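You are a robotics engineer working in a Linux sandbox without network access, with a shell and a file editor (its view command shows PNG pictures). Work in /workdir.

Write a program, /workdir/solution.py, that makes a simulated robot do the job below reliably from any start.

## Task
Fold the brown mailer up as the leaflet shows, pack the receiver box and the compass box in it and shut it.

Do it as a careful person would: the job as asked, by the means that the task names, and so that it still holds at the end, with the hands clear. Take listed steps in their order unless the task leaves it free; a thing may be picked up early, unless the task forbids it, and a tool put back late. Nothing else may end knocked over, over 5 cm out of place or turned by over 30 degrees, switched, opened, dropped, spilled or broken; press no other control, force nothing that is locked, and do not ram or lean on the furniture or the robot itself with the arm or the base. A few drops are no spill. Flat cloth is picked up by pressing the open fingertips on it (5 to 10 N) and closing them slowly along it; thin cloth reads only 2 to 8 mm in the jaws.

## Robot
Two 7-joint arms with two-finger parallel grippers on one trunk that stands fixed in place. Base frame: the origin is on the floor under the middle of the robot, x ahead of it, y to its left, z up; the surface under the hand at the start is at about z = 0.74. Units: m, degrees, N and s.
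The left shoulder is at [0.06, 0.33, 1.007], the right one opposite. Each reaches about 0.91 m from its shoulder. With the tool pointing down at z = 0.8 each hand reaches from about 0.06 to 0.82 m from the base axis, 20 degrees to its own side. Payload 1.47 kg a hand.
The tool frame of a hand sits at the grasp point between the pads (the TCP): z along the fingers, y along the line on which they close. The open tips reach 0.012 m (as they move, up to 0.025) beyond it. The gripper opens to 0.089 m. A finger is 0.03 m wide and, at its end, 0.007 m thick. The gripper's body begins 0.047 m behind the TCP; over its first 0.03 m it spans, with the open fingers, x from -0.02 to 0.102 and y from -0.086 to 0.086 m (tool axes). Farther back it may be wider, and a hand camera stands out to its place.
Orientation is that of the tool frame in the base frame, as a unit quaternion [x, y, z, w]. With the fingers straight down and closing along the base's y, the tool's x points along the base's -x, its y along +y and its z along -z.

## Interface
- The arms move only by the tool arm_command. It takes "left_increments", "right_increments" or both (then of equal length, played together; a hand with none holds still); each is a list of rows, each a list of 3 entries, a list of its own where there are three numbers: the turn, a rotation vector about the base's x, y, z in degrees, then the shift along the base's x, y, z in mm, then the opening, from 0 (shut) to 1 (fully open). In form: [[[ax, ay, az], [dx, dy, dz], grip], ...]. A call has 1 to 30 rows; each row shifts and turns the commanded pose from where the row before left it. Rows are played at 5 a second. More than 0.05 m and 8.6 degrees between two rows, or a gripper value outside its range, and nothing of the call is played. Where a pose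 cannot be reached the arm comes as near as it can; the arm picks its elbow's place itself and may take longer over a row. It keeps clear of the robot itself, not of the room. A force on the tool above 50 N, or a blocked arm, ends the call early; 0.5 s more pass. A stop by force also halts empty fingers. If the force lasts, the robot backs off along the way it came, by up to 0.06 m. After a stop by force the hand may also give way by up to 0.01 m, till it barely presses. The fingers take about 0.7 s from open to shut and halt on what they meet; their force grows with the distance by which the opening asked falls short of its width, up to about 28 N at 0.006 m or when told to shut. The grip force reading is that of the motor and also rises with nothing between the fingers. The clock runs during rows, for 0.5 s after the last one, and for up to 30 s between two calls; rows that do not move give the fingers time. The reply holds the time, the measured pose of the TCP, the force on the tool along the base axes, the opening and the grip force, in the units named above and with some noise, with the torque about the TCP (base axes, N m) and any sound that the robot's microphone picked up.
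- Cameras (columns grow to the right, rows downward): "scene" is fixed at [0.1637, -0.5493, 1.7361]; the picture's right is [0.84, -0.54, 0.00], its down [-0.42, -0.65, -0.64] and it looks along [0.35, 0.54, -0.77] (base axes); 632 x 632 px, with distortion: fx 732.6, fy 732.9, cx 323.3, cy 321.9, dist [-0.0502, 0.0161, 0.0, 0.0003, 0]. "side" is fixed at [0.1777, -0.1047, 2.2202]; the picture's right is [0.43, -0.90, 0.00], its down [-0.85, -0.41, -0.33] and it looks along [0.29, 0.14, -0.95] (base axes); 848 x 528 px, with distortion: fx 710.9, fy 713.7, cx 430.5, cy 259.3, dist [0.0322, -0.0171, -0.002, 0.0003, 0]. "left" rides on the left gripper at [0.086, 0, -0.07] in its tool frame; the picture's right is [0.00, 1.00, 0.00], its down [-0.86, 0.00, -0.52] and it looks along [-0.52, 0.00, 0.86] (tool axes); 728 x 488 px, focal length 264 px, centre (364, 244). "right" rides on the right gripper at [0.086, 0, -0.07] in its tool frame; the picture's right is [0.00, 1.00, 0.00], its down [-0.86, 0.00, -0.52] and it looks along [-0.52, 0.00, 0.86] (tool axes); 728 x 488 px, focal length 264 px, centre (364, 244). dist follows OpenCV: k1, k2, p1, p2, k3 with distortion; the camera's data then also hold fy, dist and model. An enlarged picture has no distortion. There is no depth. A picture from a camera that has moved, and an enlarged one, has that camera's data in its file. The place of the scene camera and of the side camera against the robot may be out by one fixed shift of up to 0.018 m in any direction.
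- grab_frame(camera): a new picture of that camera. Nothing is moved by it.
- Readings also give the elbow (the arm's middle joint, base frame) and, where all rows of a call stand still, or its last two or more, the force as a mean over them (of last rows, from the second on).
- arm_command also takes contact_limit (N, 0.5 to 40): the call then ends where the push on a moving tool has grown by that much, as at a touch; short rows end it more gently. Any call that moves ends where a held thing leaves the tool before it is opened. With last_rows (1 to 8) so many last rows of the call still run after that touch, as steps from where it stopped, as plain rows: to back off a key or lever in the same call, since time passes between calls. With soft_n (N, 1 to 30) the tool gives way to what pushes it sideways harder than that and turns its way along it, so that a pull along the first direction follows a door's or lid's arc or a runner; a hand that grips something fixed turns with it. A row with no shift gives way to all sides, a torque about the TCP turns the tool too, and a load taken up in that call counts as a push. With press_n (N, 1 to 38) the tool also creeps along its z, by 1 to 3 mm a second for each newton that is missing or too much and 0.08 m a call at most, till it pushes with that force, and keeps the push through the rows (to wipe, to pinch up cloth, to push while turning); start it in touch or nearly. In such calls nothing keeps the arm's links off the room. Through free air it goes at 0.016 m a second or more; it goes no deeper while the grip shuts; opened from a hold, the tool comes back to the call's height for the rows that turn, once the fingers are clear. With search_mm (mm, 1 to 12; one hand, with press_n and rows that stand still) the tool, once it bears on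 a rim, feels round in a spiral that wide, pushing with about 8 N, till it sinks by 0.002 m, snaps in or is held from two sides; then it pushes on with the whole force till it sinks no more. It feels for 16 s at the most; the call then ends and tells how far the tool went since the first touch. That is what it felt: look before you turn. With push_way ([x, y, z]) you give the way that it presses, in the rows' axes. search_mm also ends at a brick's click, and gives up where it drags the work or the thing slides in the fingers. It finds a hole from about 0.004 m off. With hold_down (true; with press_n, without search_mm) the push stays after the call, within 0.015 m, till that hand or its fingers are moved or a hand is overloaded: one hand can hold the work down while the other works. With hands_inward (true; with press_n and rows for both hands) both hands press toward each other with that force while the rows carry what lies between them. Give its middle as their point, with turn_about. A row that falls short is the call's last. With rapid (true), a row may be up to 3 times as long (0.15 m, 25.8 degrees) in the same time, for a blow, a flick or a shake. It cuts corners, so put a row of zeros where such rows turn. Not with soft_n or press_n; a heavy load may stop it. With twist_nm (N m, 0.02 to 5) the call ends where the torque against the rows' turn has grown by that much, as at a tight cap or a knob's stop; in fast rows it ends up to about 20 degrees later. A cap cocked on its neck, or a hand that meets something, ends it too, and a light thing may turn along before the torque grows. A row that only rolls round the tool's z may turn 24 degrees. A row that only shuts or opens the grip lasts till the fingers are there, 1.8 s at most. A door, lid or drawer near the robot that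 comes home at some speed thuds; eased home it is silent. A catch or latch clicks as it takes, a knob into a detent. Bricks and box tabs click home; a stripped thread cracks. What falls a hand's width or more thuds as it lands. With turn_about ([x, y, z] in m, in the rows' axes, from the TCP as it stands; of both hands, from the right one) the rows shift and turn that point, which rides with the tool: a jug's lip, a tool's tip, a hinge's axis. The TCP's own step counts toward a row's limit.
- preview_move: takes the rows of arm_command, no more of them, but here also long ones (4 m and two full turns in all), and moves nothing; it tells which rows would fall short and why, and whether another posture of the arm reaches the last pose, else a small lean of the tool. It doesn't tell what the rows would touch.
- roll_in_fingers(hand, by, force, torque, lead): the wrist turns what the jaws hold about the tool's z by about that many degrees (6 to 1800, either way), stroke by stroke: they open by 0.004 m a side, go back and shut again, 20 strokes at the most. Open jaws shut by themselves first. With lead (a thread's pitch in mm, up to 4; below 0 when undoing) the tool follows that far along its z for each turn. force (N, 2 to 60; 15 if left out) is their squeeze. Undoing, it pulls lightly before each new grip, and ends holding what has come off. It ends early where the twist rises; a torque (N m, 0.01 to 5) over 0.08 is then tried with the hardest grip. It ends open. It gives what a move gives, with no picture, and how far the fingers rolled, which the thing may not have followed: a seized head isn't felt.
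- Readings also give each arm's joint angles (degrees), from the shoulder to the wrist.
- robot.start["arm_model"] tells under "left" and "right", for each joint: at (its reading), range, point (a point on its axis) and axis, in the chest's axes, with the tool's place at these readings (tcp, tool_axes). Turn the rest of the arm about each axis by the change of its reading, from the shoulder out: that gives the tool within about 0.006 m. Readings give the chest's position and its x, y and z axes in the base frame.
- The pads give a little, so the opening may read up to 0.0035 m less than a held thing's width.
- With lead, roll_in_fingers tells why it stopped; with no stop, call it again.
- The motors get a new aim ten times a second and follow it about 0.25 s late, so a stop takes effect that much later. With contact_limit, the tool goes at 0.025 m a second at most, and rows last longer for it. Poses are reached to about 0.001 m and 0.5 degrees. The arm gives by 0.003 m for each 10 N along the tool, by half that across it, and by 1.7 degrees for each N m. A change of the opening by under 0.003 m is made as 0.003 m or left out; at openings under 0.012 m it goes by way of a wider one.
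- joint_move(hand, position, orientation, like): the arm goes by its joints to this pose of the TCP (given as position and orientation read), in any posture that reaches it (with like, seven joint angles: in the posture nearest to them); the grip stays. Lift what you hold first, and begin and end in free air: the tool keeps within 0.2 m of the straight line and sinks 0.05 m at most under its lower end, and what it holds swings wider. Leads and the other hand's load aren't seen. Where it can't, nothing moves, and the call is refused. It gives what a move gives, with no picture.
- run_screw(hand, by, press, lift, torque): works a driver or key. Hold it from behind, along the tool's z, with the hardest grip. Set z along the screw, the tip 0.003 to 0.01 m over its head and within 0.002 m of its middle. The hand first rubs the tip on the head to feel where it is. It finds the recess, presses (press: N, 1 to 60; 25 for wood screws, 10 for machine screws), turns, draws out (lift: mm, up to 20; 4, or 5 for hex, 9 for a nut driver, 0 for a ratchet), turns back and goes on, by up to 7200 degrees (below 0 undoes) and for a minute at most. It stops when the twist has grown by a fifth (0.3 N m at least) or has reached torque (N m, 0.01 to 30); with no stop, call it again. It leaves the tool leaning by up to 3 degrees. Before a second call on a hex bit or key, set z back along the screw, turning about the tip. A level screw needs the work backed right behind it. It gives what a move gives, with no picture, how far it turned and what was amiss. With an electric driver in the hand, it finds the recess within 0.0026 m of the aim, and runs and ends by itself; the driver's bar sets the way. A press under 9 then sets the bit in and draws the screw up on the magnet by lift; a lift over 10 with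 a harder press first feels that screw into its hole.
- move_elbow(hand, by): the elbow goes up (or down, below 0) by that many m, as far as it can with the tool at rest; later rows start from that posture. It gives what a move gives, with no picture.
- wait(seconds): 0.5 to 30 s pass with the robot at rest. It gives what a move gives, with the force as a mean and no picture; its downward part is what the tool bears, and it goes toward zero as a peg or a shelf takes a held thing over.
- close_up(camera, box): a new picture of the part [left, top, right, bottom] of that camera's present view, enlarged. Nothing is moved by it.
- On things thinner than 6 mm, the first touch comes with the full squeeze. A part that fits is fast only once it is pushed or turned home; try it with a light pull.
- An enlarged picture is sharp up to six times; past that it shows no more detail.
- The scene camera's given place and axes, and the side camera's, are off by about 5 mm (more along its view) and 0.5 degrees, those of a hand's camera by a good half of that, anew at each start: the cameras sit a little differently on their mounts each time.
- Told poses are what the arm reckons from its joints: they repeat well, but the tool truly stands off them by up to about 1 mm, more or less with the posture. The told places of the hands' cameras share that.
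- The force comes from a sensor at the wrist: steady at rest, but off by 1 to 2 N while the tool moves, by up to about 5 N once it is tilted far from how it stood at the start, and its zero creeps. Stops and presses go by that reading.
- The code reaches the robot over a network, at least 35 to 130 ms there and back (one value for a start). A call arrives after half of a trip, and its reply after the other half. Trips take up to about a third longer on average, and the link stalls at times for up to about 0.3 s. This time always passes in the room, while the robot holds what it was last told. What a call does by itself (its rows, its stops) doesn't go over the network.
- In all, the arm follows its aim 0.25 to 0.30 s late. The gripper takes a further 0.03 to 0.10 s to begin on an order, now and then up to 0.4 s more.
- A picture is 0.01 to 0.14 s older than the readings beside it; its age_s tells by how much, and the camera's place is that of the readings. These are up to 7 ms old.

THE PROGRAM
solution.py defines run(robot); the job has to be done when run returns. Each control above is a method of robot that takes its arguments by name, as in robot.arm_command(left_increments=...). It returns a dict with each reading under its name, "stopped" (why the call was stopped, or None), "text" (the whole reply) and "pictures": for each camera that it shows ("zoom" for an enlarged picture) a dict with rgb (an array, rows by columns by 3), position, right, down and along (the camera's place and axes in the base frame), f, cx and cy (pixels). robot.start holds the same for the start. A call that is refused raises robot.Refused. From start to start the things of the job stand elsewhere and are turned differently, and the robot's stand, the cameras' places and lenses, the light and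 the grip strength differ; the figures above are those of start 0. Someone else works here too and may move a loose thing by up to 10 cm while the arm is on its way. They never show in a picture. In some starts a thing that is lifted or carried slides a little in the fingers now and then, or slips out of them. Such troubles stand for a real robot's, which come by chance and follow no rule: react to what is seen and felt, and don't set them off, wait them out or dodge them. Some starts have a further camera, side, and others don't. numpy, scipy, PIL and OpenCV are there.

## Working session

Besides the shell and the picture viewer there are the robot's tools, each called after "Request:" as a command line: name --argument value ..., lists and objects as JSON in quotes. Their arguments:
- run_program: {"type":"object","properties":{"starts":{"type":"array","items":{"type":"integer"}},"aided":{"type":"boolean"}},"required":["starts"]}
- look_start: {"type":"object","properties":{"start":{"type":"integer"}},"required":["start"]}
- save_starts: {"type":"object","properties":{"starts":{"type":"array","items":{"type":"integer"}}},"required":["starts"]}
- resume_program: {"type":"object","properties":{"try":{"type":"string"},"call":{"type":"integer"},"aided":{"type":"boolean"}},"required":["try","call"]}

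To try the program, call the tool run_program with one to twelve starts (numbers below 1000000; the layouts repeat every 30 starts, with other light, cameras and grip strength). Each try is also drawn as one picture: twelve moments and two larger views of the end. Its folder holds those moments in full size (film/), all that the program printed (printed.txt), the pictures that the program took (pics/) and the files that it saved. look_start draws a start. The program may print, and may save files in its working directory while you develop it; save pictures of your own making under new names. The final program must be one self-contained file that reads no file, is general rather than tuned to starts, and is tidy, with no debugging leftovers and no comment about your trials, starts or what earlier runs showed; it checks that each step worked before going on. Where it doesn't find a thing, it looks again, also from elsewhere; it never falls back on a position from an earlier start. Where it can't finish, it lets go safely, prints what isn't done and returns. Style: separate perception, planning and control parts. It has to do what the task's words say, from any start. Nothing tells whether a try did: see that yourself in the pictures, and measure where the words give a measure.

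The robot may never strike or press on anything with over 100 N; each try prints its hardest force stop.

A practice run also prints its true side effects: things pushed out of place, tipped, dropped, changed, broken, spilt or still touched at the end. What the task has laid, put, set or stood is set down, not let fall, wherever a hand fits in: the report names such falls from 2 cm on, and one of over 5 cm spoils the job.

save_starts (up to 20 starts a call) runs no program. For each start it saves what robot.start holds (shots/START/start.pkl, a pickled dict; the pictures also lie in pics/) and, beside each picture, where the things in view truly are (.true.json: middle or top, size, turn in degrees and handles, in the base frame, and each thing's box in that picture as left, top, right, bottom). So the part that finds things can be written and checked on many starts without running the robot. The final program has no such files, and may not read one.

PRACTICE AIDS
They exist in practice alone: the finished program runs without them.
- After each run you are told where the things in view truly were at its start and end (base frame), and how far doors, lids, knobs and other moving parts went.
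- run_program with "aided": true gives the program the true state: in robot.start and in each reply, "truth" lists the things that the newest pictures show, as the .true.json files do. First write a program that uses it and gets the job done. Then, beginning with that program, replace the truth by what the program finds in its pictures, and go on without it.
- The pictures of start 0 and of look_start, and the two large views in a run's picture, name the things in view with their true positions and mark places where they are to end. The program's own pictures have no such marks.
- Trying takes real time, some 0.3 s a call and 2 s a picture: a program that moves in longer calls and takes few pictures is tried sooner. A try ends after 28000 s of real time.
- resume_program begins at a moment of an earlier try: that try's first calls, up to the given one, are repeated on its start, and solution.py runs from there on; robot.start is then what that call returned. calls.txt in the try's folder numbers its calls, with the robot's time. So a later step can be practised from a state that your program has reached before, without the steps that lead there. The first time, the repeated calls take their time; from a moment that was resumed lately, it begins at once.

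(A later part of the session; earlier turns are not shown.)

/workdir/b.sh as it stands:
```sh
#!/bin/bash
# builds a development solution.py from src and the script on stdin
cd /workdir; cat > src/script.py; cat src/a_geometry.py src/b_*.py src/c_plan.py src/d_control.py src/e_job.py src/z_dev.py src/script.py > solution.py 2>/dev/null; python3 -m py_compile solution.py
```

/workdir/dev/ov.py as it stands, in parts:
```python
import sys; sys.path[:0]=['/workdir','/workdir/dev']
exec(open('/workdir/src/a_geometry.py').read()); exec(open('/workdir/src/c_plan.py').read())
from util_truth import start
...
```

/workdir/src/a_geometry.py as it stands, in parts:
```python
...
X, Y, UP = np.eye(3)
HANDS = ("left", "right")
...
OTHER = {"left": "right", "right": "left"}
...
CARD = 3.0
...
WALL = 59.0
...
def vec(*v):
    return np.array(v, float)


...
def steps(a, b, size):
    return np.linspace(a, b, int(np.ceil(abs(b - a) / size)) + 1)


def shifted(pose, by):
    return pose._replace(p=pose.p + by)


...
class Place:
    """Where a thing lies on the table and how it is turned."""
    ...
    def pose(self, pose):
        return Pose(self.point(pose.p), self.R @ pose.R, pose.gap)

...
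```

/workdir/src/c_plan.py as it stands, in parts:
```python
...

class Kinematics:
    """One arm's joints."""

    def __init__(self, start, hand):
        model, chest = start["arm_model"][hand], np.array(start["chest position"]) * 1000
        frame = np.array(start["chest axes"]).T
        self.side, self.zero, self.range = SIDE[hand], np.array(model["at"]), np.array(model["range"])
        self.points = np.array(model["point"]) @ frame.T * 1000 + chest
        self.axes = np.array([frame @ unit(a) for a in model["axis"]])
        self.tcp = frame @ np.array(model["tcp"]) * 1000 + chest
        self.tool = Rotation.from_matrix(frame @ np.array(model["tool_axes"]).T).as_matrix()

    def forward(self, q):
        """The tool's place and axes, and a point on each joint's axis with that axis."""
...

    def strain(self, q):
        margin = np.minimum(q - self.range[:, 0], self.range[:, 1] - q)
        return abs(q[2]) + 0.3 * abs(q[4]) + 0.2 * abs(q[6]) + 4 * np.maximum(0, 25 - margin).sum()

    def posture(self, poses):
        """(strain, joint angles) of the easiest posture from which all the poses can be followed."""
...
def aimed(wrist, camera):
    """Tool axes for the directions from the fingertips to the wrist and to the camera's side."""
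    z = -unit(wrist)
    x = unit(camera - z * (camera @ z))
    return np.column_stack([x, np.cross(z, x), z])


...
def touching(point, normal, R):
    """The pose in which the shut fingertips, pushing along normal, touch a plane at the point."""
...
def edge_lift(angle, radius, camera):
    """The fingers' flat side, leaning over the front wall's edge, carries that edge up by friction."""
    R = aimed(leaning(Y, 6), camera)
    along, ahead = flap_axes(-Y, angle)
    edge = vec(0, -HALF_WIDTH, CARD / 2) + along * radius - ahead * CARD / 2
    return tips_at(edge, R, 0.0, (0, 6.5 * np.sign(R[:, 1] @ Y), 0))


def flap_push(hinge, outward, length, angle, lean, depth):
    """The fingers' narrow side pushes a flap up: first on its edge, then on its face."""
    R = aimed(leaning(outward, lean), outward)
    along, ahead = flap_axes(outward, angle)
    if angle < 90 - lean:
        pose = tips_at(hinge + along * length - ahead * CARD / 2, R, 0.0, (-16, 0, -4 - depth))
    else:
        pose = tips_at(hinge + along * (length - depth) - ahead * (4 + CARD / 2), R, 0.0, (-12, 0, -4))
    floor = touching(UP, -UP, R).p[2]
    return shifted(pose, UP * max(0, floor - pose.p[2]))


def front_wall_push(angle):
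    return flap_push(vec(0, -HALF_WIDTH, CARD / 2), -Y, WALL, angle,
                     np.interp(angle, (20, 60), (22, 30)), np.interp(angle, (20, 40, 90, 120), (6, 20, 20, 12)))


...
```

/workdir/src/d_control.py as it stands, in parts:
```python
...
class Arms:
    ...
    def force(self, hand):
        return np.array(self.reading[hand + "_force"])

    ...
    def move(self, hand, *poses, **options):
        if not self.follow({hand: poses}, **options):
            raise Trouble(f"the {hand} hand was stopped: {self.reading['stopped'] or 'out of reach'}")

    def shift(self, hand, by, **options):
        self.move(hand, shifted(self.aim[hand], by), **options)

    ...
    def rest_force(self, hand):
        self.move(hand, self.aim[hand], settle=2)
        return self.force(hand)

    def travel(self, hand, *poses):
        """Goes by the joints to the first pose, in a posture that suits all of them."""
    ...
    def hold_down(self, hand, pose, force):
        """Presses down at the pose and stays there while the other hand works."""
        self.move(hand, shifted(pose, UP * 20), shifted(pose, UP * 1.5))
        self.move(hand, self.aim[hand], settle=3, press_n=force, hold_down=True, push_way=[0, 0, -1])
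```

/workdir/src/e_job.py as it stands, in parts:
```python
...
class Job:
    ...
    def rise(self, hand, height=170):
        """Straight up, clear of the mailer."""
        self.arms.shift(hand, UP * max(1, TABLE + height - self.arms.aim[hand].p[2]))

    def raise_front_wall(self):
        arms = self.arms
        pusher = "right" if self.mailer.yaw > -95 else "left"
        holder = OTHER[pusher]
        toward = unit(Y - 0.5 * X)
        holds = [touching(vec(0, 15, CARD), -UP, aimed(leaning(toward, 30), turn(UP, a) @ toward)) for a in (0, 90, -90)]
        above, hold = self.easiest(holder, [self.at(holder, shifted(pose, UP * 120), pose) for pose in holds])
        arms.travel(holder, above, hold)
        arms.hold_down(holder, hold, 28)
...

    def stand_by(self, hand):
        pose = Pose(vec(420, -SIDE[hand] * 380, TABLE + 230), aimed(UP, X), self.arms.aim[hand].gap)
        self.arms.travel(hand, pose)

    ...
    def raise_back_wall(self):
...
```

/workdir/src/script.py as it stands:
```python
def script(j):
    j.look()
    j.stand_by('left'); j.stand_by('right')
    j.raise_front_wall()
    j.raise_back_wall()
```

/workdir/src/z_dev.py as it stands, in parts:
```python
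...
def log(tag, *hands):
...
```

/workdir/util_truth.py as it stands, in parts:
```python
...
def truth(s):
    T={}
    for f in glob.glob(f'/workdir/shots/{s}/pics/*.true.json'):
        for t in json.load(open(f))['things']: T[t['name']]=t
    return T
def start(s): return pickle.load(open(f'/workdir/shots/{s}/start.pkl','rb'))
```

View /workdir/start0/pics/000_scene.png

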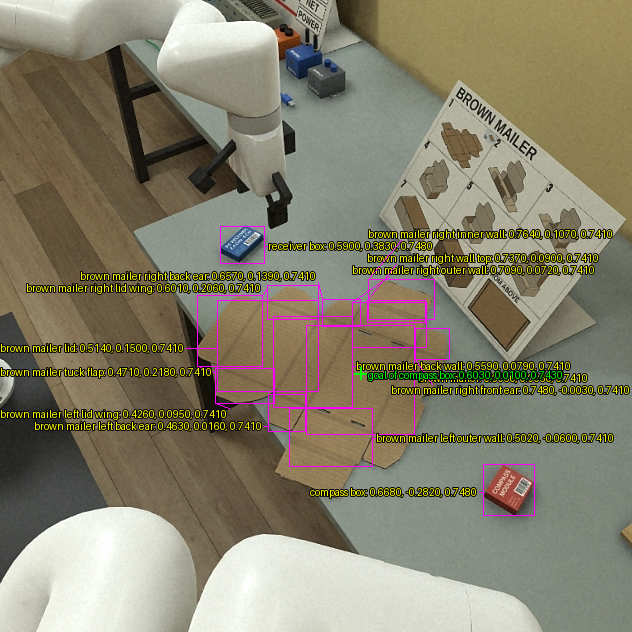

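View /workdir/pics/tops.png

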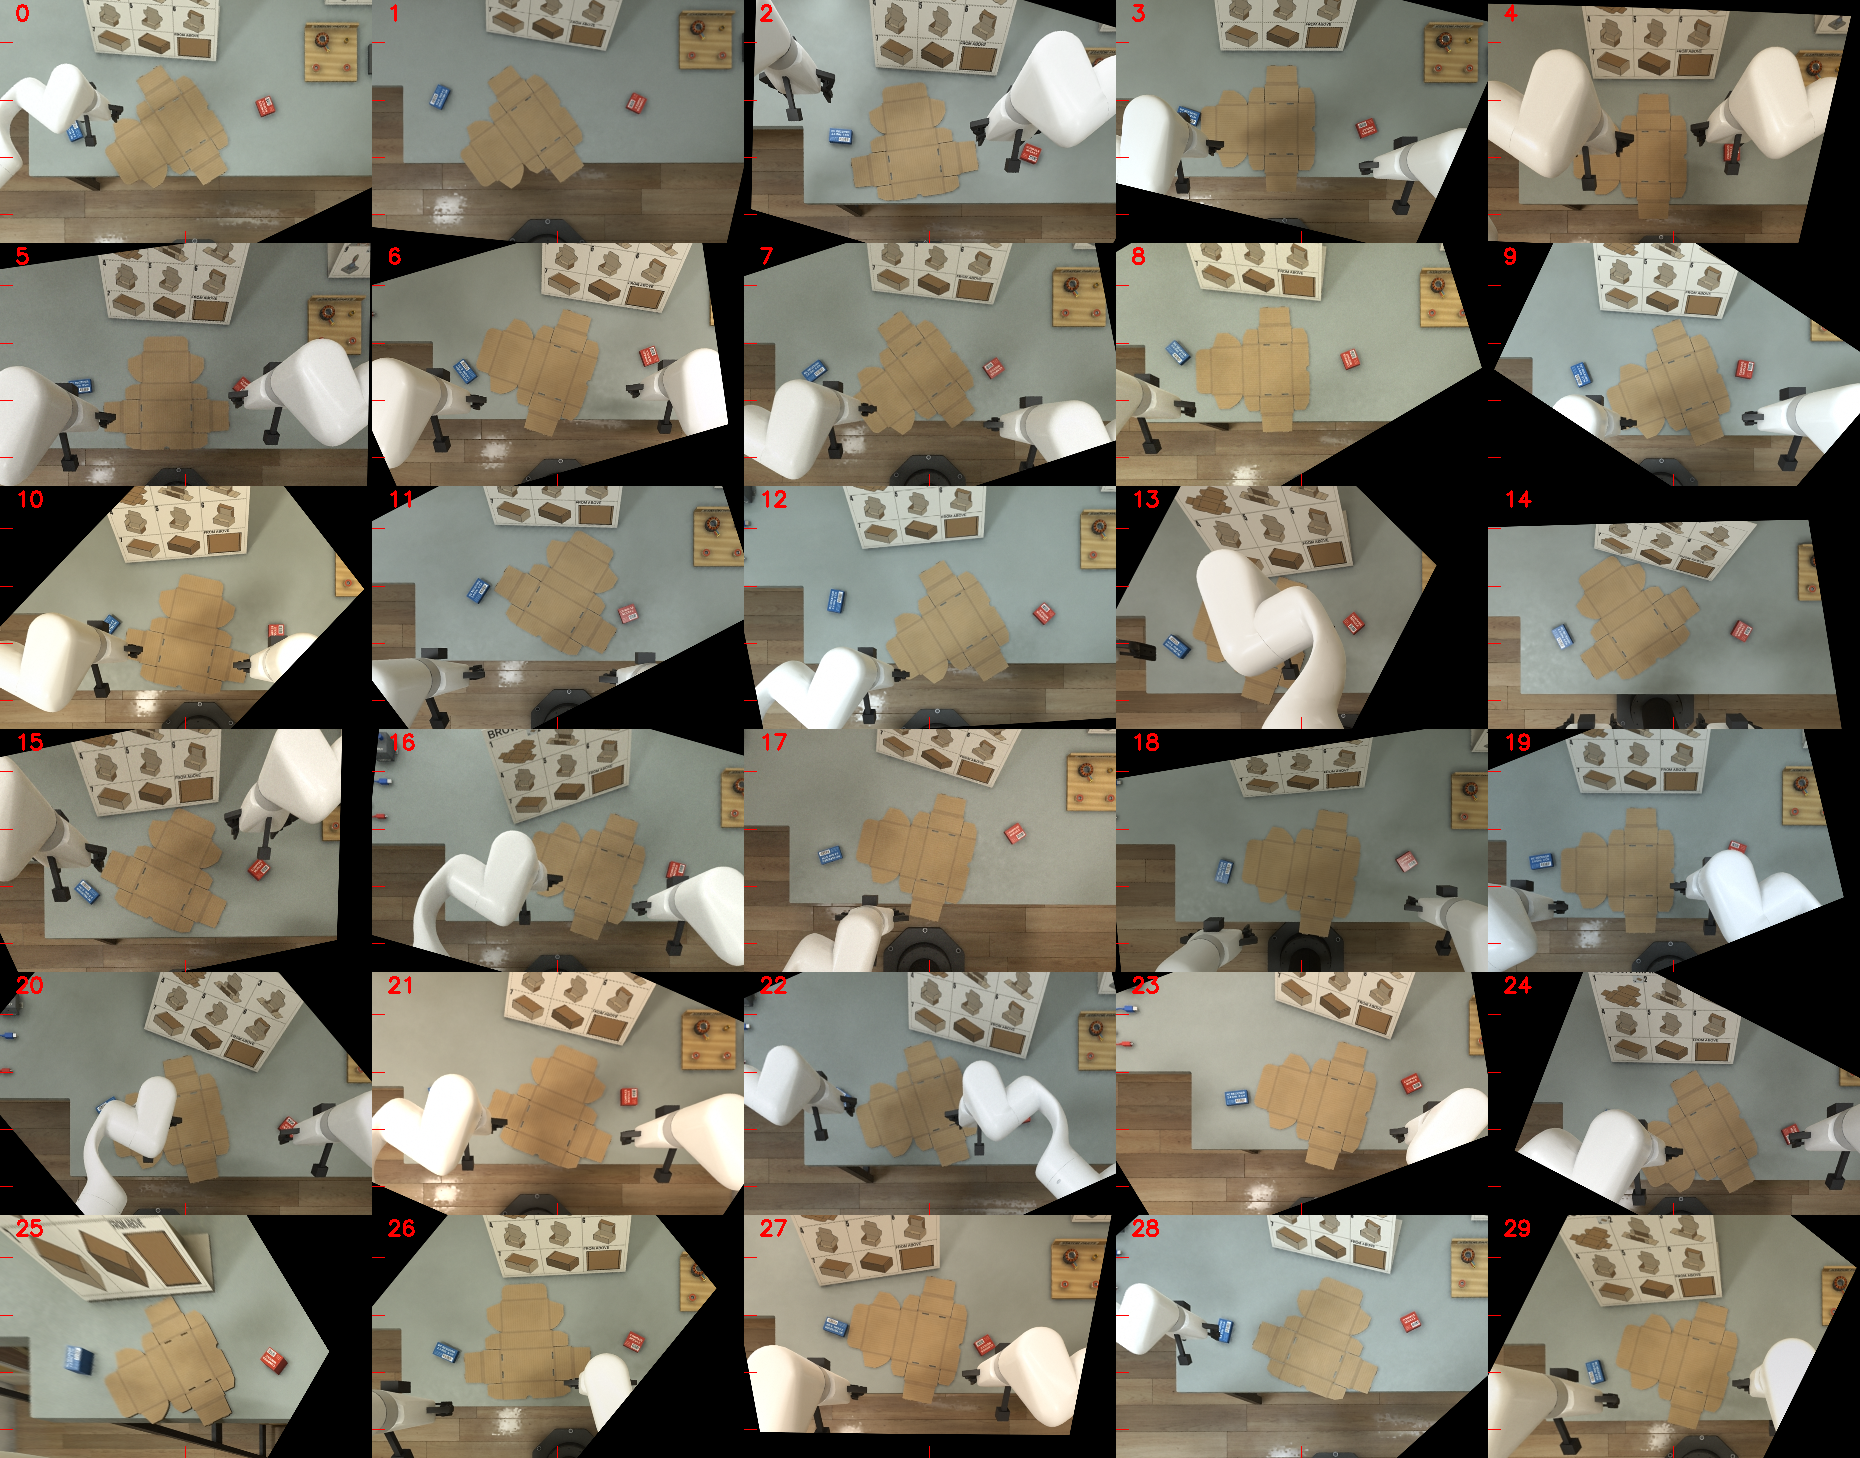

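View /workdir/pics/grip.png

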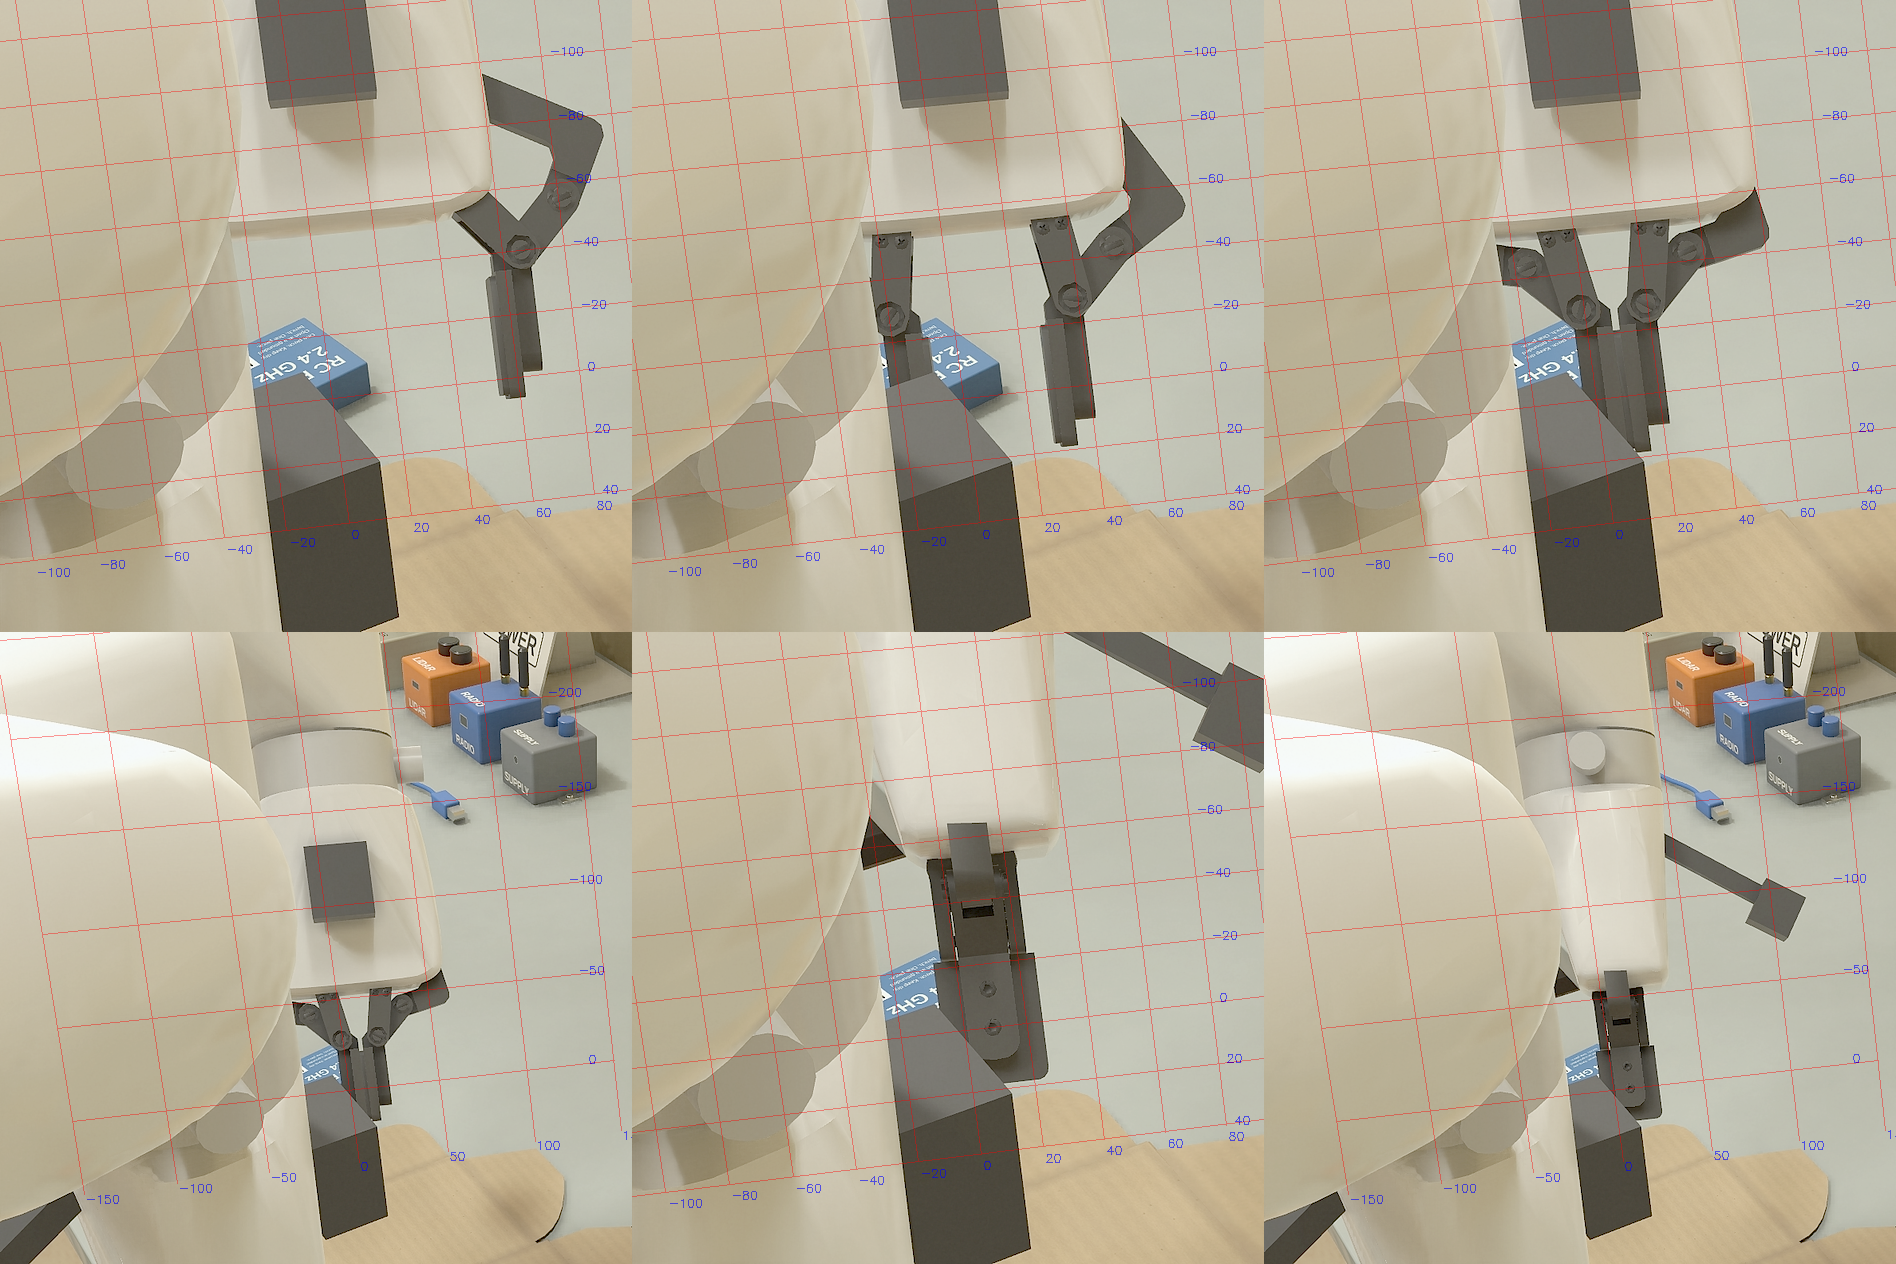

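```bash
cd /workdir; cat runs/023_start5/printed.txt; cat runs/020_start4/printed.txt | head -50; cat runs/018_start4/printed.txt | head -40; cat util_truth.py dev/topv.py; python3 -c "
from util_truth import *
for t in truth(4).values() if isinstance(truth(4),dict) else truth(4): print(t)
" | cut -c1-330
```

```text
[6 t14] held |l e[0. 0. 0.] F[-5.5 -8.9 29.3] g0.0 |  | off [1. 1. 1.] 0 tilt 0
[10 t23] pushed |r e[  0.2 -15.8  -0.6] F[  3.8 -24.2   8.1] g0.0 |  | off [0.1 3.  1. ] -1 tilt 0
   STOPPED stopped in row 8 (left hand): the force on the tool passed its limit at 50 N (the readings are from after the stop); the commanded pose is now the measured one
TROUBLE the right hand was stopped: stopped in row 8 (left hand): the force on the tool passed its limit at 50 N (the readings are from after the stop); the commanded pose is now the measured one
[11 t26] end |l e[1.6 7.8 0.5] F[ 0.3 -0.3  1.3] g0.0 |r e[0. 0. 0.] F[-0.4  1.3  0.9] g0.0 |  | off [ 0.2 12.   1. ] 0 tilt 0
[-5.9, 7.5, 26.8] {'front wall': 20.0}
jm right [ 22.4  15.    1.7 125.9  35.5  35.6  84.5] -> [22.9, 15.1, 1.3, 125.8, 35.7, 35.5, 84.3]
fold 45 Fr 2.5 Ft 3.61 {'front wall': 36.4} box [500.  72. 741.] hold [-6.0, 6.5, 27.9]
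  back 20 Fr -0.1 Ft 0.19 {'front wall': 21.5} box [500.  72. 741.] hold [-5.5, 6.5, 27.7]
fold 60 Fr 1.6 Ft 4.98 {'front wall': 54.2} box [500.  72. 741.] hold [-5.6, 6.4, 27.8]
  back 20 Fr -0.2 Ft 0.25 {'front wall': 26.1} box [500.  72. 741.] hold [-5.3, 6.2, 27.5]
fold 75 Fr -0.0 Ft 5.79 {'front wall': 67.6} box [500.  72. 741.] hold [-4.9, 6.1, 27.3]
  back 20 Fr -0.2 Ft 0.03 {'front wall': 33.5} box [500.  72. 741.] hold [-4.8, 5.8, 27.4]
fold 90 Fr -2.7 Ft 4.80 {'front wall': 86.9} box [500.  72. 741.] hold [-4.9, 6.0, 27.5]
  back 35 Fr 0.0 Ft 0.00 {'front wall': 44.2} box [500.  72. 741.] hold [-4.6, 5.6, 27.3]
fold 105 Fr -2.3 Ft 4.24 {'front wall': 104.1} box [500.  72. 741.] hold [-4.6, 5.6, 27.1]
  back 50 Fr -0.3 Ft 0.12 {'front wall': 53.9} box [500.  72. 741.] hold [-4.4, 5.6, 27.0]
fold 120 Fr -2.6 Ft 4.05 {'front wall': 118.3} box [500.  72. 741.] hold [-4.1, 5.6, 26.9]
  back 65 Fr -0.2 Ft 0.67 {'front wall': 64.3} box [500.  72. 741.] hold [-4.0, 5.3, 27.1]
fold 135 Fr -2.1 Ft 3.46 {'front wall': 132.7} box [500.  72. 741.] hold [-3.7, 5.1, 26.8]
  back 80 Fr -0.4 Ft 1.09 {'front wall': 80.7} box [500.  72. 741.] hold [-3.8, 5.0, 26.8]
fold 150 Fr -4.5 Ft 9.51 {'front wall': 142.2, 'right front ear': -15.6, 'left front ear': -15.6} box [500.  72. 741.] hold [-3.9, 5.4, 26.7]
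  back 95 Fr -0.6 Ft 1.25 {'front wall': 97.9, 'right front ear': -2.5, 'left front ear': -2.5} box [501.  72. 741.] hold [-4.0, 5.6, 26.9]
{'front wall': 97.9, 'right front ear': -2.5, 'left front ear': -2.5}
jm left [ 20.5   7.1   0.3 128.2  29.   41.1  89.3] -> [23.3, 7.3, -2.6, 128.0, 29.6, 41.4, 88.9]
[3] hold | l p[495.7  82.5 770.1] e[0. 0. 0.] F[-10.    4.3  28.1] o0.0
jm right [ 33.9  22.1  -1.7 105.   -5.3  56.2  35.4] -> [34.6, 22.0, -2.5, 105.4, -5.0, 55.8, 35.3]
push 4 0 Fr 6.2 Ft -3.40 r 58.8 n -1.8 {} box [497.  69. 741.] hold [-8.4, 3.8, 27.1]
push 8 0 Fr 10.0 Ft -5.10 r 58.4 n -1.7 {} box [497.  70. 741.] hold [-8.3, 4.8, 27.1]
push 12 0 Fr 13.9 Ft -6.10 r 57.5 n -1.6 {} box [498.  70. 741.] hold [-7.3, 5.3, 27.2]
push 16 0 Fr 16.3 Ft -6.40 r 56.1 n -1.6 {} box [498.  71. 741.] hold [-6.8, 6.2, 26.8]
push 20 0 Fr 19.6 Ft -7.20 r 54.3 n -1.9 {} box [499.  72. 741.] hold [-6.3, 7.6, 26.6]
lift 3 Fr 18.2 Ft -0.65 r 54.2 n -4.7 {} box [499.  72. 741.] hold [-6.6, 7.9, 27.0]
lift 6 Fr 17.4 Ft 2.03 r 53.7 n -6.3 {'front wall': 1.2} box [499.  72. 741.] hold [-6.9, 7.9, 27.2]
lift 10 Fr 15.8 Ft 3.19 r 53.9 n -6.7 {'front wall': 4.5} box [499.  72. 741.] hold [-6.6, 7.9, 26.9]
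lift 15 Fr 15.8 Ft 3.81 r 53.6 n -7.6 {'front wall': 8.1} box [499.  72. 741.] hold [-6.6, 8.0, 27.0]
lift 20 Fr 15.2 Ft 4.91 r 53.0 n -8.5 {'front wall': 11.9} box [499.  72. 741.] hold [-6.4, 7.9, 27.3]
lift 25 Fr 15.4 Ft 7.18 r 52.5 n -10.4 {'front wall': 14.5} box [499.  73. 741.] hold [-6.6, 8.3, 27.3]
lift 30 Fr 15.4 Ft 7.29 r 52.2 n -11.0 {'front wall': 18.5} box [499.  73. 741.] hold [-6.5, 8.3, 27.2]
lift 40 Fr 13.3 Ft 6.72 r 52.7 n -8.9 {'front wall': 29.7} box [499.  73. 741.] hold [-6.2, 8.0, 26.8]
lift 50 Fr 9.7 Ft 5.54 r 53.5 n -7.2 {'front wall': 40.5} box [499.  73. 741.] hold [-6.3, 8.2, 27.0]
lift 60 Fr 0.1 Ft 0.04 r 51.2 n -1.7 {'front wall': 20.0} box [499.  73. 741.] hold [-6.1, 7.7, 26.7]
released 60 Fr -0.1 Ft -0.17 r 68.6 n -31.7 {'front wall': 20.0} box [499.  73. 741.] hold [-5.9, 7.5, 26.8]
fold 75 Fr 0.1 Ft 0.17 r 54.7 n -1.8 {'front wall': 20.0} box [499.  72. 741.] hold [-5.7, 7.4, 26.6]
  back 40 Fr 0.1 Ft -0.08 r 55.6 n -1.5 {'front wall': 20.0} box [499.  72. 741.] hold [-5.4, 7.1, 26.2]
fold 90 Fr 0.0 Ft 0.10 r 55.0 n -2.2 {'front wall': 20.0} box [500.  72. 741.] hold [-6.0, 6.4, 28.1]
  back 55 Fr -0.2 Ft -0.25 r 55.4 n -2.1 {'front wall': 20.0} box [500.  72. 741.] hold [-5.6, 6.2, 27.9]
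fold 105 Fr 0.8 Ft 13.77 r 54.3 n -8.9 {'front wall': 20.0} box [500.  72. 741.] hold [-5.6, 10.3, 26.2]
  back 70 Fr -0.1 Ft -0.19 r 54.4 n -1.6 {'front wall': 20.0} box [500.  72. 741.] hold [-5.6, 6.6, 27.7]
fold 115 Fr -0.3 Ft 23.36 r 53.6 n -12.7 {'front wall': 20.0} box [501.  72. 741.] hold [-6.3, 14.4, 28.6]
  back 80 Fr 0.1 Ft -0.43 r 54.9 n -2.1 {'front wall': 20.0} box [501.  72. 741.] hold [-4.3, 5.8, 28.5]
fold 125 Fr -1.6 Ft 31.59 r 54.4 n -16.7 {'front wall': 19.9} box [502.  73. 741.] hold [-4.6, 16.7, 28.1]
  back 90 Fr 0.1 Ft -0.20 r 54.7 n -2.1 {'front wall': 19.9} box [502.  73. 741.] hold [-3.3, 8.4, 28.3]
fold 135 Fr -6.9 Ft 40.73 r 54.5 n -20.8 {'front wall': 19.9} box [503.  74. 741.] hold [-2.5, 20.4, 26.9]
  back 100 Fr 1.1 Ft 6.80 r 55.1 n -5.2 {'front wall': 19.9} box [503.  74. 741.] hold [-1.6, 11.4, 28.5]
{'front wall': 19.9}
import json,glob,pickle
def truth(s):
    T={}
    for f in glob.glob(f'/workdir/shots/{s}/pics/*.true.json'):
        for t in json.load(open(f))['things']: T[t['name']]=t
    return T
def start(s): return pickle.load(open(f'/workdir/shots/{s}/start.pkl','rb'))
import sys; sys.path.insert(0,'/workdir')
from util_truth import *
import numpy as np,cv2
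def proj(c,P):
    d=P-c['position']; z=d@c['along']; x=d@c['right']/z; y=d@c['down']/z
    if 'dist' in c:
        k1,k2,p1,p2,k3=c['dist']; r=x*x+y*y; f=1+k1*r+k2*r*r+k3*r**3
        x,y=x*f+2*p1*x*y+p2*(r+2*x*x),y*f+p1*(r+2*y*y)+2*p2*x*y
    return c['cx']+c['f']*x,c['cy']+c.get('fy',c['f'])*y
def top(c,res=0.0035):
    xs=np.arange(1.05,0.2,-res); ys=np.arange(0.65,-0.65,-res); X,Y=np.meshgrid(xs,ys,indexing='ij')
    u,v=proj(c,np.dstack([X,Y,X*0+0.741])); im=cv2.remap(c['rgb'],u.astype('f4'),v.astype('f4'),cv2.INTER_LINEAR)
    for x in (0.3,0.5,0.7,0.9): cv2.line(im,(0,int((1.05-x)/res)),(12,int((1.05-x)/res)),(255,0,0),1)
    cv2.line(im,(int(.65/res),len(xs)-12),(int(.65/res),len(xs)),(255,0,0),1)
    return im
if __name__=='__main__':
    ims=[]
    for s in range(30):
        im=top(start(s)['pictures']['side']); cv2.putText(im,str(s),(15,20),0,0.7,(255,0,0),2); ims.append(im)
    cv2.imwrite('pics/tops.png',np.vstack([np.hstack(ims[i:i+5]) for i in range(0,30,5)])[...,::-1])
{'name': 'brown mailer', 'centre': [0.495, 0.07, 0.741], 'size': [0.186, 0.113, 0.003], 'yaw': 0.0, 'tilt': 0, 'foot_top_z': [0.74, 0.743], 'box': [228, 144, 318, 252]}
{'name': 'receiver box', 'centre': [0.524, 0.414, 0.748], 'size': [0.075, 0.045, 0.016], 'yaw': -170.0, 'tilt': 0, 'foot_top_z': [0.74, 0.756], 'box': [468, 195, 501, 243]}
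{'name': 'brown mailer inside', 'top': [0.495, 0.074, 0.743], 'size': [0.142, 0.086], 'yaw': 0.0}
{'name': 'compass box', 'centre': [0.507, -0.2, 0.748], 'size': [0.056, 0.052, 0.017], 'yaw': 0.0, 'tilt': 0, 'foot_top_z': [0.74, 0.757], 'box': [86, 195, 142, 230]}
{'name': 'brown mailer front wall', 'centre': [0.495, -0.016, 0.741], 'moves': 'turns', 'axis': [-1.0, 0.0, 0.0], 'pivot': [0.495, 0.014, 0.741], 'now': 0.0, 'shut_open': [90.0, 0.0], 'box': [189, 146, 255, 250]}
{'name': 'brown mailer left front ear', 'centre': [0.38, -0.015, 0.741], 'handles': [[0.361, -0.011, 0.741]], 'moves': 'turns', 'axis': [0.0, 1.0, 0.0], 'pivot': [0.405, -0.017, 0.741], 'now': -0.0, 'shut_open': [90.0, 0.0], 'box': [185, 107, 227, 147]}
{'name': 'brown mailer right front ear', 'centre': [0.61, -0.014, 0.741], 'handles': [[0.629, -0.011, 0.741]], 'moves': 'turns', 'axis': [0.0, -1.0, 0.0], 'pivot': [0.585, -0.017, 0.741], 'now': -0.0, 'shut_open': [90.0, 0.0], 'box': [224, 250, 260, 273]}
{'name': 'brown mailer left outer wall', 'centre': [0.372, 0.07, 0.741], 'moves': 'turns', 'axis': [0.0, 1.0, 0.0], 'pivot': [0.402, 0.07, 0.741], 'now': -0.0, 'shut_open': [90.0, 0.0], 'box': [215, 97, 306, 145]}
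{'name': 'brown mailer left lid wing', 'centre': [0.391, 0.241, 0.741], 'handles': [[0.371, 0.253, 0.741]], 'moves': 'turns', 'axis': [0.0, 1.0, 0.0], 'pivot': [0.413, 0.239, 0.741], 'now': 0.0, 'shut_open': [90.0, 0.0], 'box': [348, 114, 415, 152]}
{'name': 'brown mailer left wall top', 'centre': [0.339, 0.07, 0.741], 'moves': 'turns', 'axis': [0.0, 1.0, 0.0], 'pivot': [0.343, 0.07, 0.741], 'now': -0.0, 'shut_open': [90.0, 0.0], 'box': [217, 93, 298, 99]}
{'name': 'brown mailer left back ear', 'centre': [0.38, 0.155, 0.741], 'handles': [[0.361, 0.151, 0.741]], 'moves': 'turns', 'axis': [0.0, 1.0, 0.0], 'pivot': [0.405, 0.157, 0.741], 'now': 0.0, 'shut_open': [90.0, 0.0], 'box': [304, 106, 344, 147]}
{'name': 'brown mailer lid', 'centre': [0.495, 0.241, 0.741], 'moves': 'turns', 'axis': [1.0, 0.0, 0.0], 'pivot': [0.495, 0.186, 0.741], 'now': -0.0, 'shut_open': [90.0, 0.0], 'box': [346, 151, 420, 246]}
{'name': 'brown mailer back wall', 'centre': [0.495, 0.156, 0.741], 'moves': 'turns', 'axis': [1.0, 0.0, 0.0], 'pivot': [0.495, 0.127, 0.741], 'now': -0.0, 'shut_open': [90.0, 0.0], 'box': [306, 146, 350, 250]}
{'name': 'brown mailer left inner wall', 'centre': [0.307, 0.07, 0.741], 'handles': [[0.286, 0.07, 0.741]], 'moves': 'turns', 'axis': [0.0, 1.0, 0.0], 'pivot': [0.336, 0.07, 0.741], 'now': -0.0, 'shut_open': [90.0, 0.0], 'box': [206, 36, 298, 93]}
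{'name': 'brown mailer right outer wall', 'centre': [0.618, 0.07, 0.741], 'moves': 'turns', 'axis': [0.0, -1.0, 0.0], 'pivot': [0.588, 0.07, 0.741], 'now': -0.0, 'shut_open': [90.0, 0.0], 'box': [256, 251, 321, 277]}
{'name': 'brown mailer tuck flap', 'centre': [0.495, 0.321, 0.741], 'handles': [[0.495, 0.339, 0.741]], 'moves': 'turns', 'axis': [1.0, 0.0, 0.0], 'pivot': [0.495, 0.295, 0.741], 'now': -0.0, 'shut_open': [90.0, 0.0], 'box': [410, 154, 452, 243]}
```

```bash
cd /workdir; python3 - <<'EOF'
import re
s=open('src/c_plan.py').read()
s=s.replace('''    def strain(self, q):''','''    def body(self, q):
        """Spheres (x, y, z, radius) that cover the arm and its shut hand."""
        p, R, points, axes = self.forward(q)
        elbow, wrist, across = points[3], points[5], axes[5] * self.side
        bend = wrist - axes[4] * np.sign(axes[4] @ (wrist - elbow)) * 180
        links = [(points[1], elbow, 62), (elbow, bend, 50), (bend, wrist - across * 70, 42),
                 (wrist - across * 70, wrist + across * 10, 48), (wrist, p - R[:, 2] * 260, 50)]
        links += [(p + R @ a, p + R @ b, r) for a, b, r in HAND_SHAPE]
        return np.array([[*c, r] for a, b, r in links for c in np.linspace(a, b, 6)])

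    def strain(self, q):''')
s=s.replace('''class Kinematics:''','''HAND_SHAPE = [((0, 0, 8), (0, 0, -25), 16), ((0, -36, -45), (0, 36, -45), 17), ((0, -25, -72), (0, 25, -72), 28),
              ((0, 0, -105), (0, 0, -260), 48), ((40, 0, -120), (92, 0, -85), 18), ((-35, 0, -100), (-35, 0, -115), 22)]


def clearance(one, other):
    """The least distance between two sets of spheres."""
    apart = np.linalg.norm(one[:, None, :3] - other[None, :, :3], axis=2)
    return (apart - one[:, None, 3] - other[None, :, 3]).min()


class Kinematics:''',1)
s=s.replace('''def flap_push(hinge, outward, length, angle, lean, depth):''','''def flap_push(hinge, outward, length, angle, lean, depth, gap=0.0):''')
s=s.replace('''along * length - ahead * CARD / 2, R, 0.0, (-16''','''along * length - ahead * CARD / 2, R, gap, (-16''')
s=s.replace('''(4 + CARD / 2), R, 0.0, (-12''','''(4 + CARD / 2), R, gap, (-12''')
s=s.replace('''np.interp(angle, (20, 40, 90, 120), (6, 20, 20, 12)))''','''np.interp(angle, (20, 40, 90, 120), (6, 20, 20, 12)), 24.0)''')
open('src/c_plan.py','w').write(s)
EOF
cat > dev/base.py <<'EOF'
import sys; sys.path[:0]=['/workdir','/workdir/dev']
import glob
for f in ['a_geometry']+[g.split('/')[-1][:-3] for g in sorted(glob.glob('/workdir/src/b_*.py'))]+['c_plan']: exec(open(f'/workdir/src/{f}.py').read())
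from util_truth import start, truth
np.set_printoptions(precision=1,suppress=True,linewidth=200)
def tplace(s,n='brown mailer'):
    t=truth(s)[n]; return Place(t['centre'][0]*1000,t['centre'][1]*1000,t['yaw'])
EOF
cat > dev/t1.py <<'EOF'
exec(open('/workdir/dev/base.py').read())
import time
for s in range(30):
    st=start(s); m=tplace(s); K={h:Kinematics(st,h) for h in HANDS}; t0=time.time()
    out=[]
    for pusher in HANDS:
        holder=OTHER[pusher]
        if pusher=='left' and m.yaw>-70: continue
        lifts=[K[pusher].posture([m.pose(edge_lift(a,WALL,c)) for a in (0,45)]) for c in (X,-X)]
        i=int(lifts[1][0]<lifts[0][0]); sl,ql=lifts[i]
        sp,qp=K[pusher].posture([m.pose(front_wall_push(a)) for a in (138,90,20)])
        if ql is None or qp is None: out.append(f'{pusher} no {sl} {sp}'); continue
        B=np.vstack([K[pusher].body(ql),K[pusher].body(qp)])
        res=[]
        for lx,ly in ((-25,12),(25,12),(0,20),(-15,18),(15,18),(-35,15),(35,15)):
            w=vec(np.tan(np.radians(lx)),np.tan(np.radians(ly)),1)
            sh,qh=K[holder].posture([m.pose(touching(vec(0,10,CARD),-UP,aimed(w,Y)))])
            if qh is not None: res.append((round(clearance(B,K[holder].body(qh))),round(sh),lx,ly))
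        out.append(f'{pusher} {sl:.0f} {sp:.0f} {sorted(res)[::-1][:4]}')
    print(s,round(m.x),round(m.y),m.yaw,st['chest position'],*out,f'{time.time()-t0:.1f}')
EOF
python3 dev/t1.py
```

```text
0 606 6 33.0 [-0.0, 0.0001, 1.007] right 4 25 [(18, 57, -35, 15), (18, 40, 35, 15), (17, 48, -15, 18), (17, 36, 25, 12)] 1.0
1 615 79 36.0 [0.0001, 0.0001, 1.007] right 4 26 [(18, 58, -35, 15), (18, 38, 35, 15), (17, 43, -15, 18), (17, 36, 15, 18)] 0.9
2 466 52 -82.0 [-0.0001, 0.0001, 1.0069] left 13 37 [(18, 26, 35, 15), (17, 18, 25, 12), (17, 12, 15, 18), (17, 9, 0, 20)] right 13 42 [(18, 27, -35, 15), (17, 21, -25, 12), (17, 14, -15, 18), (17, 10, 15, 18)] 1.7
3 595 70 0.0 [-0.0001, -0.0, 1.0071] right 10 35 [(18, 30, 35, 15), (18, 26, -35, 15), (17, 30, -15, 18), (17, 29, 0, 20)] 0.9
4 495 70 0.0 [0.0, 0.0001, 1.007] right 12 37 [(18, 29, -35, 15), (18, 28, 35, 15), (17, 38, -15, 18), (17, 31, 0, 20)] 1.0
5 442 70 -89.0 [0.0001, 0.0001, 1.007] left 14 38 [(18, 28, 35, 15), (17, 19, 25, 12), (17, 15, 15, 18), (17, 11, 0, 20)] right 12 38 [(18, 24, -35, 15), (17, 20, -25, 12), (17, 12, -15, 18), (17, 8, 0, 20)] 1.6
6 591 5 -18.0 [0.0001, -0.0, 1.0071] right 13 40 [(18, 33, -35, 15), (17, 28, -15, 18), (17, 28, -25, 12), (17, 26, 0, 20)] 0.9
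7 607 14 37.0 [0.0, 0.0002, 1.007] right 4 24 [(18, 56, -35, 15), (18, 40, 35, 15), (17, 54, -15, 18), (17, 37, 25, 12)] 1.3
8 611 83 1.0 [0.0001, -0.0, 1.0071] right 10 34 [(18, 25, -35, 15), (17, 30, -15, 18), (17, 28, 0, 20), (17, 27, 15, 18)] 1.0
9 562 -48 21.0 [-0.0, 0.0001, 1.0071] right 4 27 [(18, 59, -35, 15), (18, 38, 35, 15), (17, 41, -15, 18), (17, 35, 25, 12)] 0.8
10 451 -1 -102.0 [0.0, 0.0001, 1.0071] left 16 43 [(18, 31, 35, 15), (17, 21, 25, 12), (17, 17, 15, 18), (17, 13, 0, 20)] right 10 35 [(18, 25, -35, 15), (17, 19, -25, 12), (17, 10, -15, 18), (15, 7, 0, 20)] 1.4
11 607 4 -120.0 [0.0002, -0.0002, 1.0071] left 21 46 [(18, 29, 35, 15), (17, 23, 25, 12), (17, 19, 15, 18), (17, 16, 0, 20)] right 9 33 [(18, 18, -35, 15), (11, 14, -25, 12), (-26, 7, -15, 18), (-56, 7, 15, 18)] 1.7
12 577 -115 31.0 [-0.0, -0.0, 1.0068] right 5 22 [(18, 59, -35, 15), (18, 43, 35, 15), (17, 107, -25, 12), (17, 83, -15, 18)] 1.1
13 511 91 -18.0 [0.0, 0.0, 1.0071] right 15 46 [(18, 36, -35, 15), (18, 23, 35, 15), (17, 37, -25, 12), (17, 31, -15, 18)] 1.1
14 543 124 -56.0 [-0.0001, -0.0001, 1.0071] right 19 49 [(18, 32, -35, 15), (17, 23, -25, 12), (17, 18, -15, 18), (17, 14, 0, 20)] 1.0
15 496 76 -115.0 [-0.0001, 0.0002, 1.007] left 19 64 [(18, 33, 35, 15), (17, 26, 25, 12), (17, 21, 15, 18), (17, 17, 0, 20)] right 8 31 [(18, 21, -35, 15), (13, 9, -15, 18), (12, 17, -25, 12), (2, 1, 0, 20)] 2.2
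16 535 -164 -19.0 [-0.0001, -0.0001, 1.007] right 11 35 [(18, 32, -35, 15), (17, 29, 15, 18), (17, 29, -25, 12), (17, 28, 0, 20)] 1.0
17 591 -26 -13.0 [-0.0, 0.0, 1.007] right 12 37 [(18, 22, -35, 15), (17, 28, -15, 18), (17, 27, 15, 18), (17, 27, 0, 20)] 1.0
18 550 -76 -9.0 [-0.0001, -0.0, 1.0068] right 11 35 [(18, 33, -35, 15), (17, 33, -25, 12), (17, 29, 25, 12), (17, 29, 15, 18)] 1.2
19 545 120 0.0 [-0.0001, -0.0, 1.0071] right 11 37 [(18, 26, 35, 15), (18, 25, -35, 15), (17, 35, -15, 18), (17, 29, 0, 20)] 0.8
20 528 -28 13.0 [0.0001, 0.0001, 1.007] right 7 30 [(18, 48, -35, 15), (18, 35, 35, 15), (17, 59, -25, 12), (17, 34, -15, 18)] 0.8
21 512 37 -112.0 [0.0001, 0.0, 1.0071] left 18 47 [(18, 32, 35, 15), (17, 24, 25, 12), (17, 19, 15, 18), (17, 15, 0, 20)] right 9 33 [(18, 22, -35, 15), (14, 17, -25, 12), (14, 9, -15, 18), (2, 3, 0, 20)] 2.4
22 592 -25 18.0 [-0.0, 0.0, 1.0069] right 5 28 [(18, 58, -35, 15), (18, 37, 35, 15), (17, 55, -25, 12), (17, 35, -15, 18)] 0.8
23 581 -112 -16.0 [0.0, -0.0001, 1.0069] right 11 36 [(18, 27, -35, 15), (17, 29, 15, 18), (17, 28, 0, 20), (17, 26, -15, 18)] 0.8
24 497 -132 29.0 [0.0, 0.0, 1.007] right 6 22 [(18, 52, -35, 15), (18, 43, 35, 15), (17, 72, -25, 12), (17, 39, 25, 12)] 0.8
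25 517 -40 27.0 [-0.0001, -0.0, 1.0071] right 4 26 [(18, 56, -35, 15), (18, 39, 35, 15), (17, 52, -15, 18), (17, 37, 25, 12)] 0.9
26 522 103 -87.0 [0.0, 0.0001, 1.0071] left 16 42 [(18, 24, 35, 15), (17, 17, 25, 12), (17, 14, 15, 18), (17, 11, 0, 20)] right 13 40 [(18, 26, -35, 15), (17, 19, -25, 12), (17, 11, -15, 18), (16, 7, 0, 20)] 2.0
27 614 5 -11.0 [0.0002, -0.0, 1.0071] right 11 37 [(18, 24, -35, 15), (17, 28, -15, 18), (17, 27, 0, 20), (17, 26, 15, 18)] 1.0
28 548 -45 -112.0 [0.0001, -0.0001, 1.0068] left 18 57 [(18, 30, 35, 15), (17, 22, 25, 12), (17, 17, 15, 18), (17, 13, 0, 20)] right 11 36 [(18, 21, -35, 15), (17, 15, -25, 12), (17, 8, -15, 18), (-8, 4, 0, 20)] 2.4
29 520 -90 -15.0 [0.0, 0.0001, 1.0071] right 11 37 [(18, 28, -35, 15), (17, 29, 0, 20), (17, 29, -25, 12), (17, 28, 25, 12)] 1.3
```

```bash
cd /workdir; python3 - <<'EOF'
s=open('src/e_job.py').read()
a=s.index('    def raise_front_wall'); b=s.index('    def stand_by')
s=s[:a]+'''    def place(self, *poses):
        return [self.mailer.pose(pose) for pose in poses]

    def enter(self, hand, poses, height=100, pace=25):
        """Comes down from above to the first of the poses, in a posture that suits them all."""
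        self.arms.travel(hand, shifted(poses[0], UP * height), *poses[::max(1, len(poses) // 5)], poses[-1])
        self.arms.move(hand, poses[0], pace=pace)

    def hold_down(self, hand, pose, force):
        self.enter(hand, [shifted(pose, UP * 15)])
        self.arms.hold_down(hand, pose, force)

    def prise_front_wall(self, push):
        """Pushes on the front wall's edge with that force and carries it up by friction."""
        arms, hand = self.arms, "right"
        camera = min((X, -X), key=lambda c: arms.model[hand].posture(self.place(edge_lift(0, WALL, c)))[0])
        start, = self.place(shifted(edge_lift(0, WALL + 8, camera), -UP * 0.5))
        self.enter(hand, [shifted(start, UP * 10)])
        arms.move(hand, start, pace=5)
        zero, squeeze = arms.rest_force(hand), 4.0
        for a0, a1 in ((0, 0), (0, 0), (0, 0), (0, 10), (10, 22), (22, 45)):
            arms.move(hand, *self.place(*(edge_lift(a, WALL - squeeze, camera) for a in steps(a0, a1, 3))), pace=4)
            log(f'prise {a1} sq {squeeze:.1f}', hand, 'left')
            felt = (zero - arms.force(hand)) @ self.mailer.R @ Y
            squeeze += np.clip((push - felt) / 1.4, -2, 6)
        arms.shift(hand, self.mailer.R @ vec(0, -45, 0), pace=5)
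        self.rise(hand, 110)

    def raise_front_wall(self):
        arms = self.arms
        self.hold_down("left", *self.place(touching(vec(0, 10, CARD), -UP, aimed(vec(-0.7, 0.2, 1), Y))), 32)
        log('held', "left")
        self.look()
        self.prise_front_wall(17)
        log('released')
        self.look()
        path = self.place(shifted(front_wall_push(20), -Y * 20), *(front_wall_push(a) for a in steps(20, 140, 4)))
        self.enter("right", path, 90)
        arms.move("right", *path, pace=6)
        log('overfolded', "right", "left")
        arms.move("right", *self.place(*(front_wall_push(a) for a in steps(140, 60, 8))), pace=10)
        log('front up', "right")
        self.rise("right")
        self.rise("left")

'''+s[b:]
open('src/e_job.py','w').write(s)
s=open('src/d_control.py').read()
s=s.replace("self.move(hand, shifted(pose, UP * 20), shifted(pose, UP * 1.5))","self.move(hand, shifted(pose, UP * 1.5), pace=8)")
open('src/d_control.py','w').write(s)
EOF
./b.sh <<'EOF'
def script(j):
    j.look()
    j.raise_front_wall()
    j.raise_back_wall()
EOF
```

```text
(no output)
```

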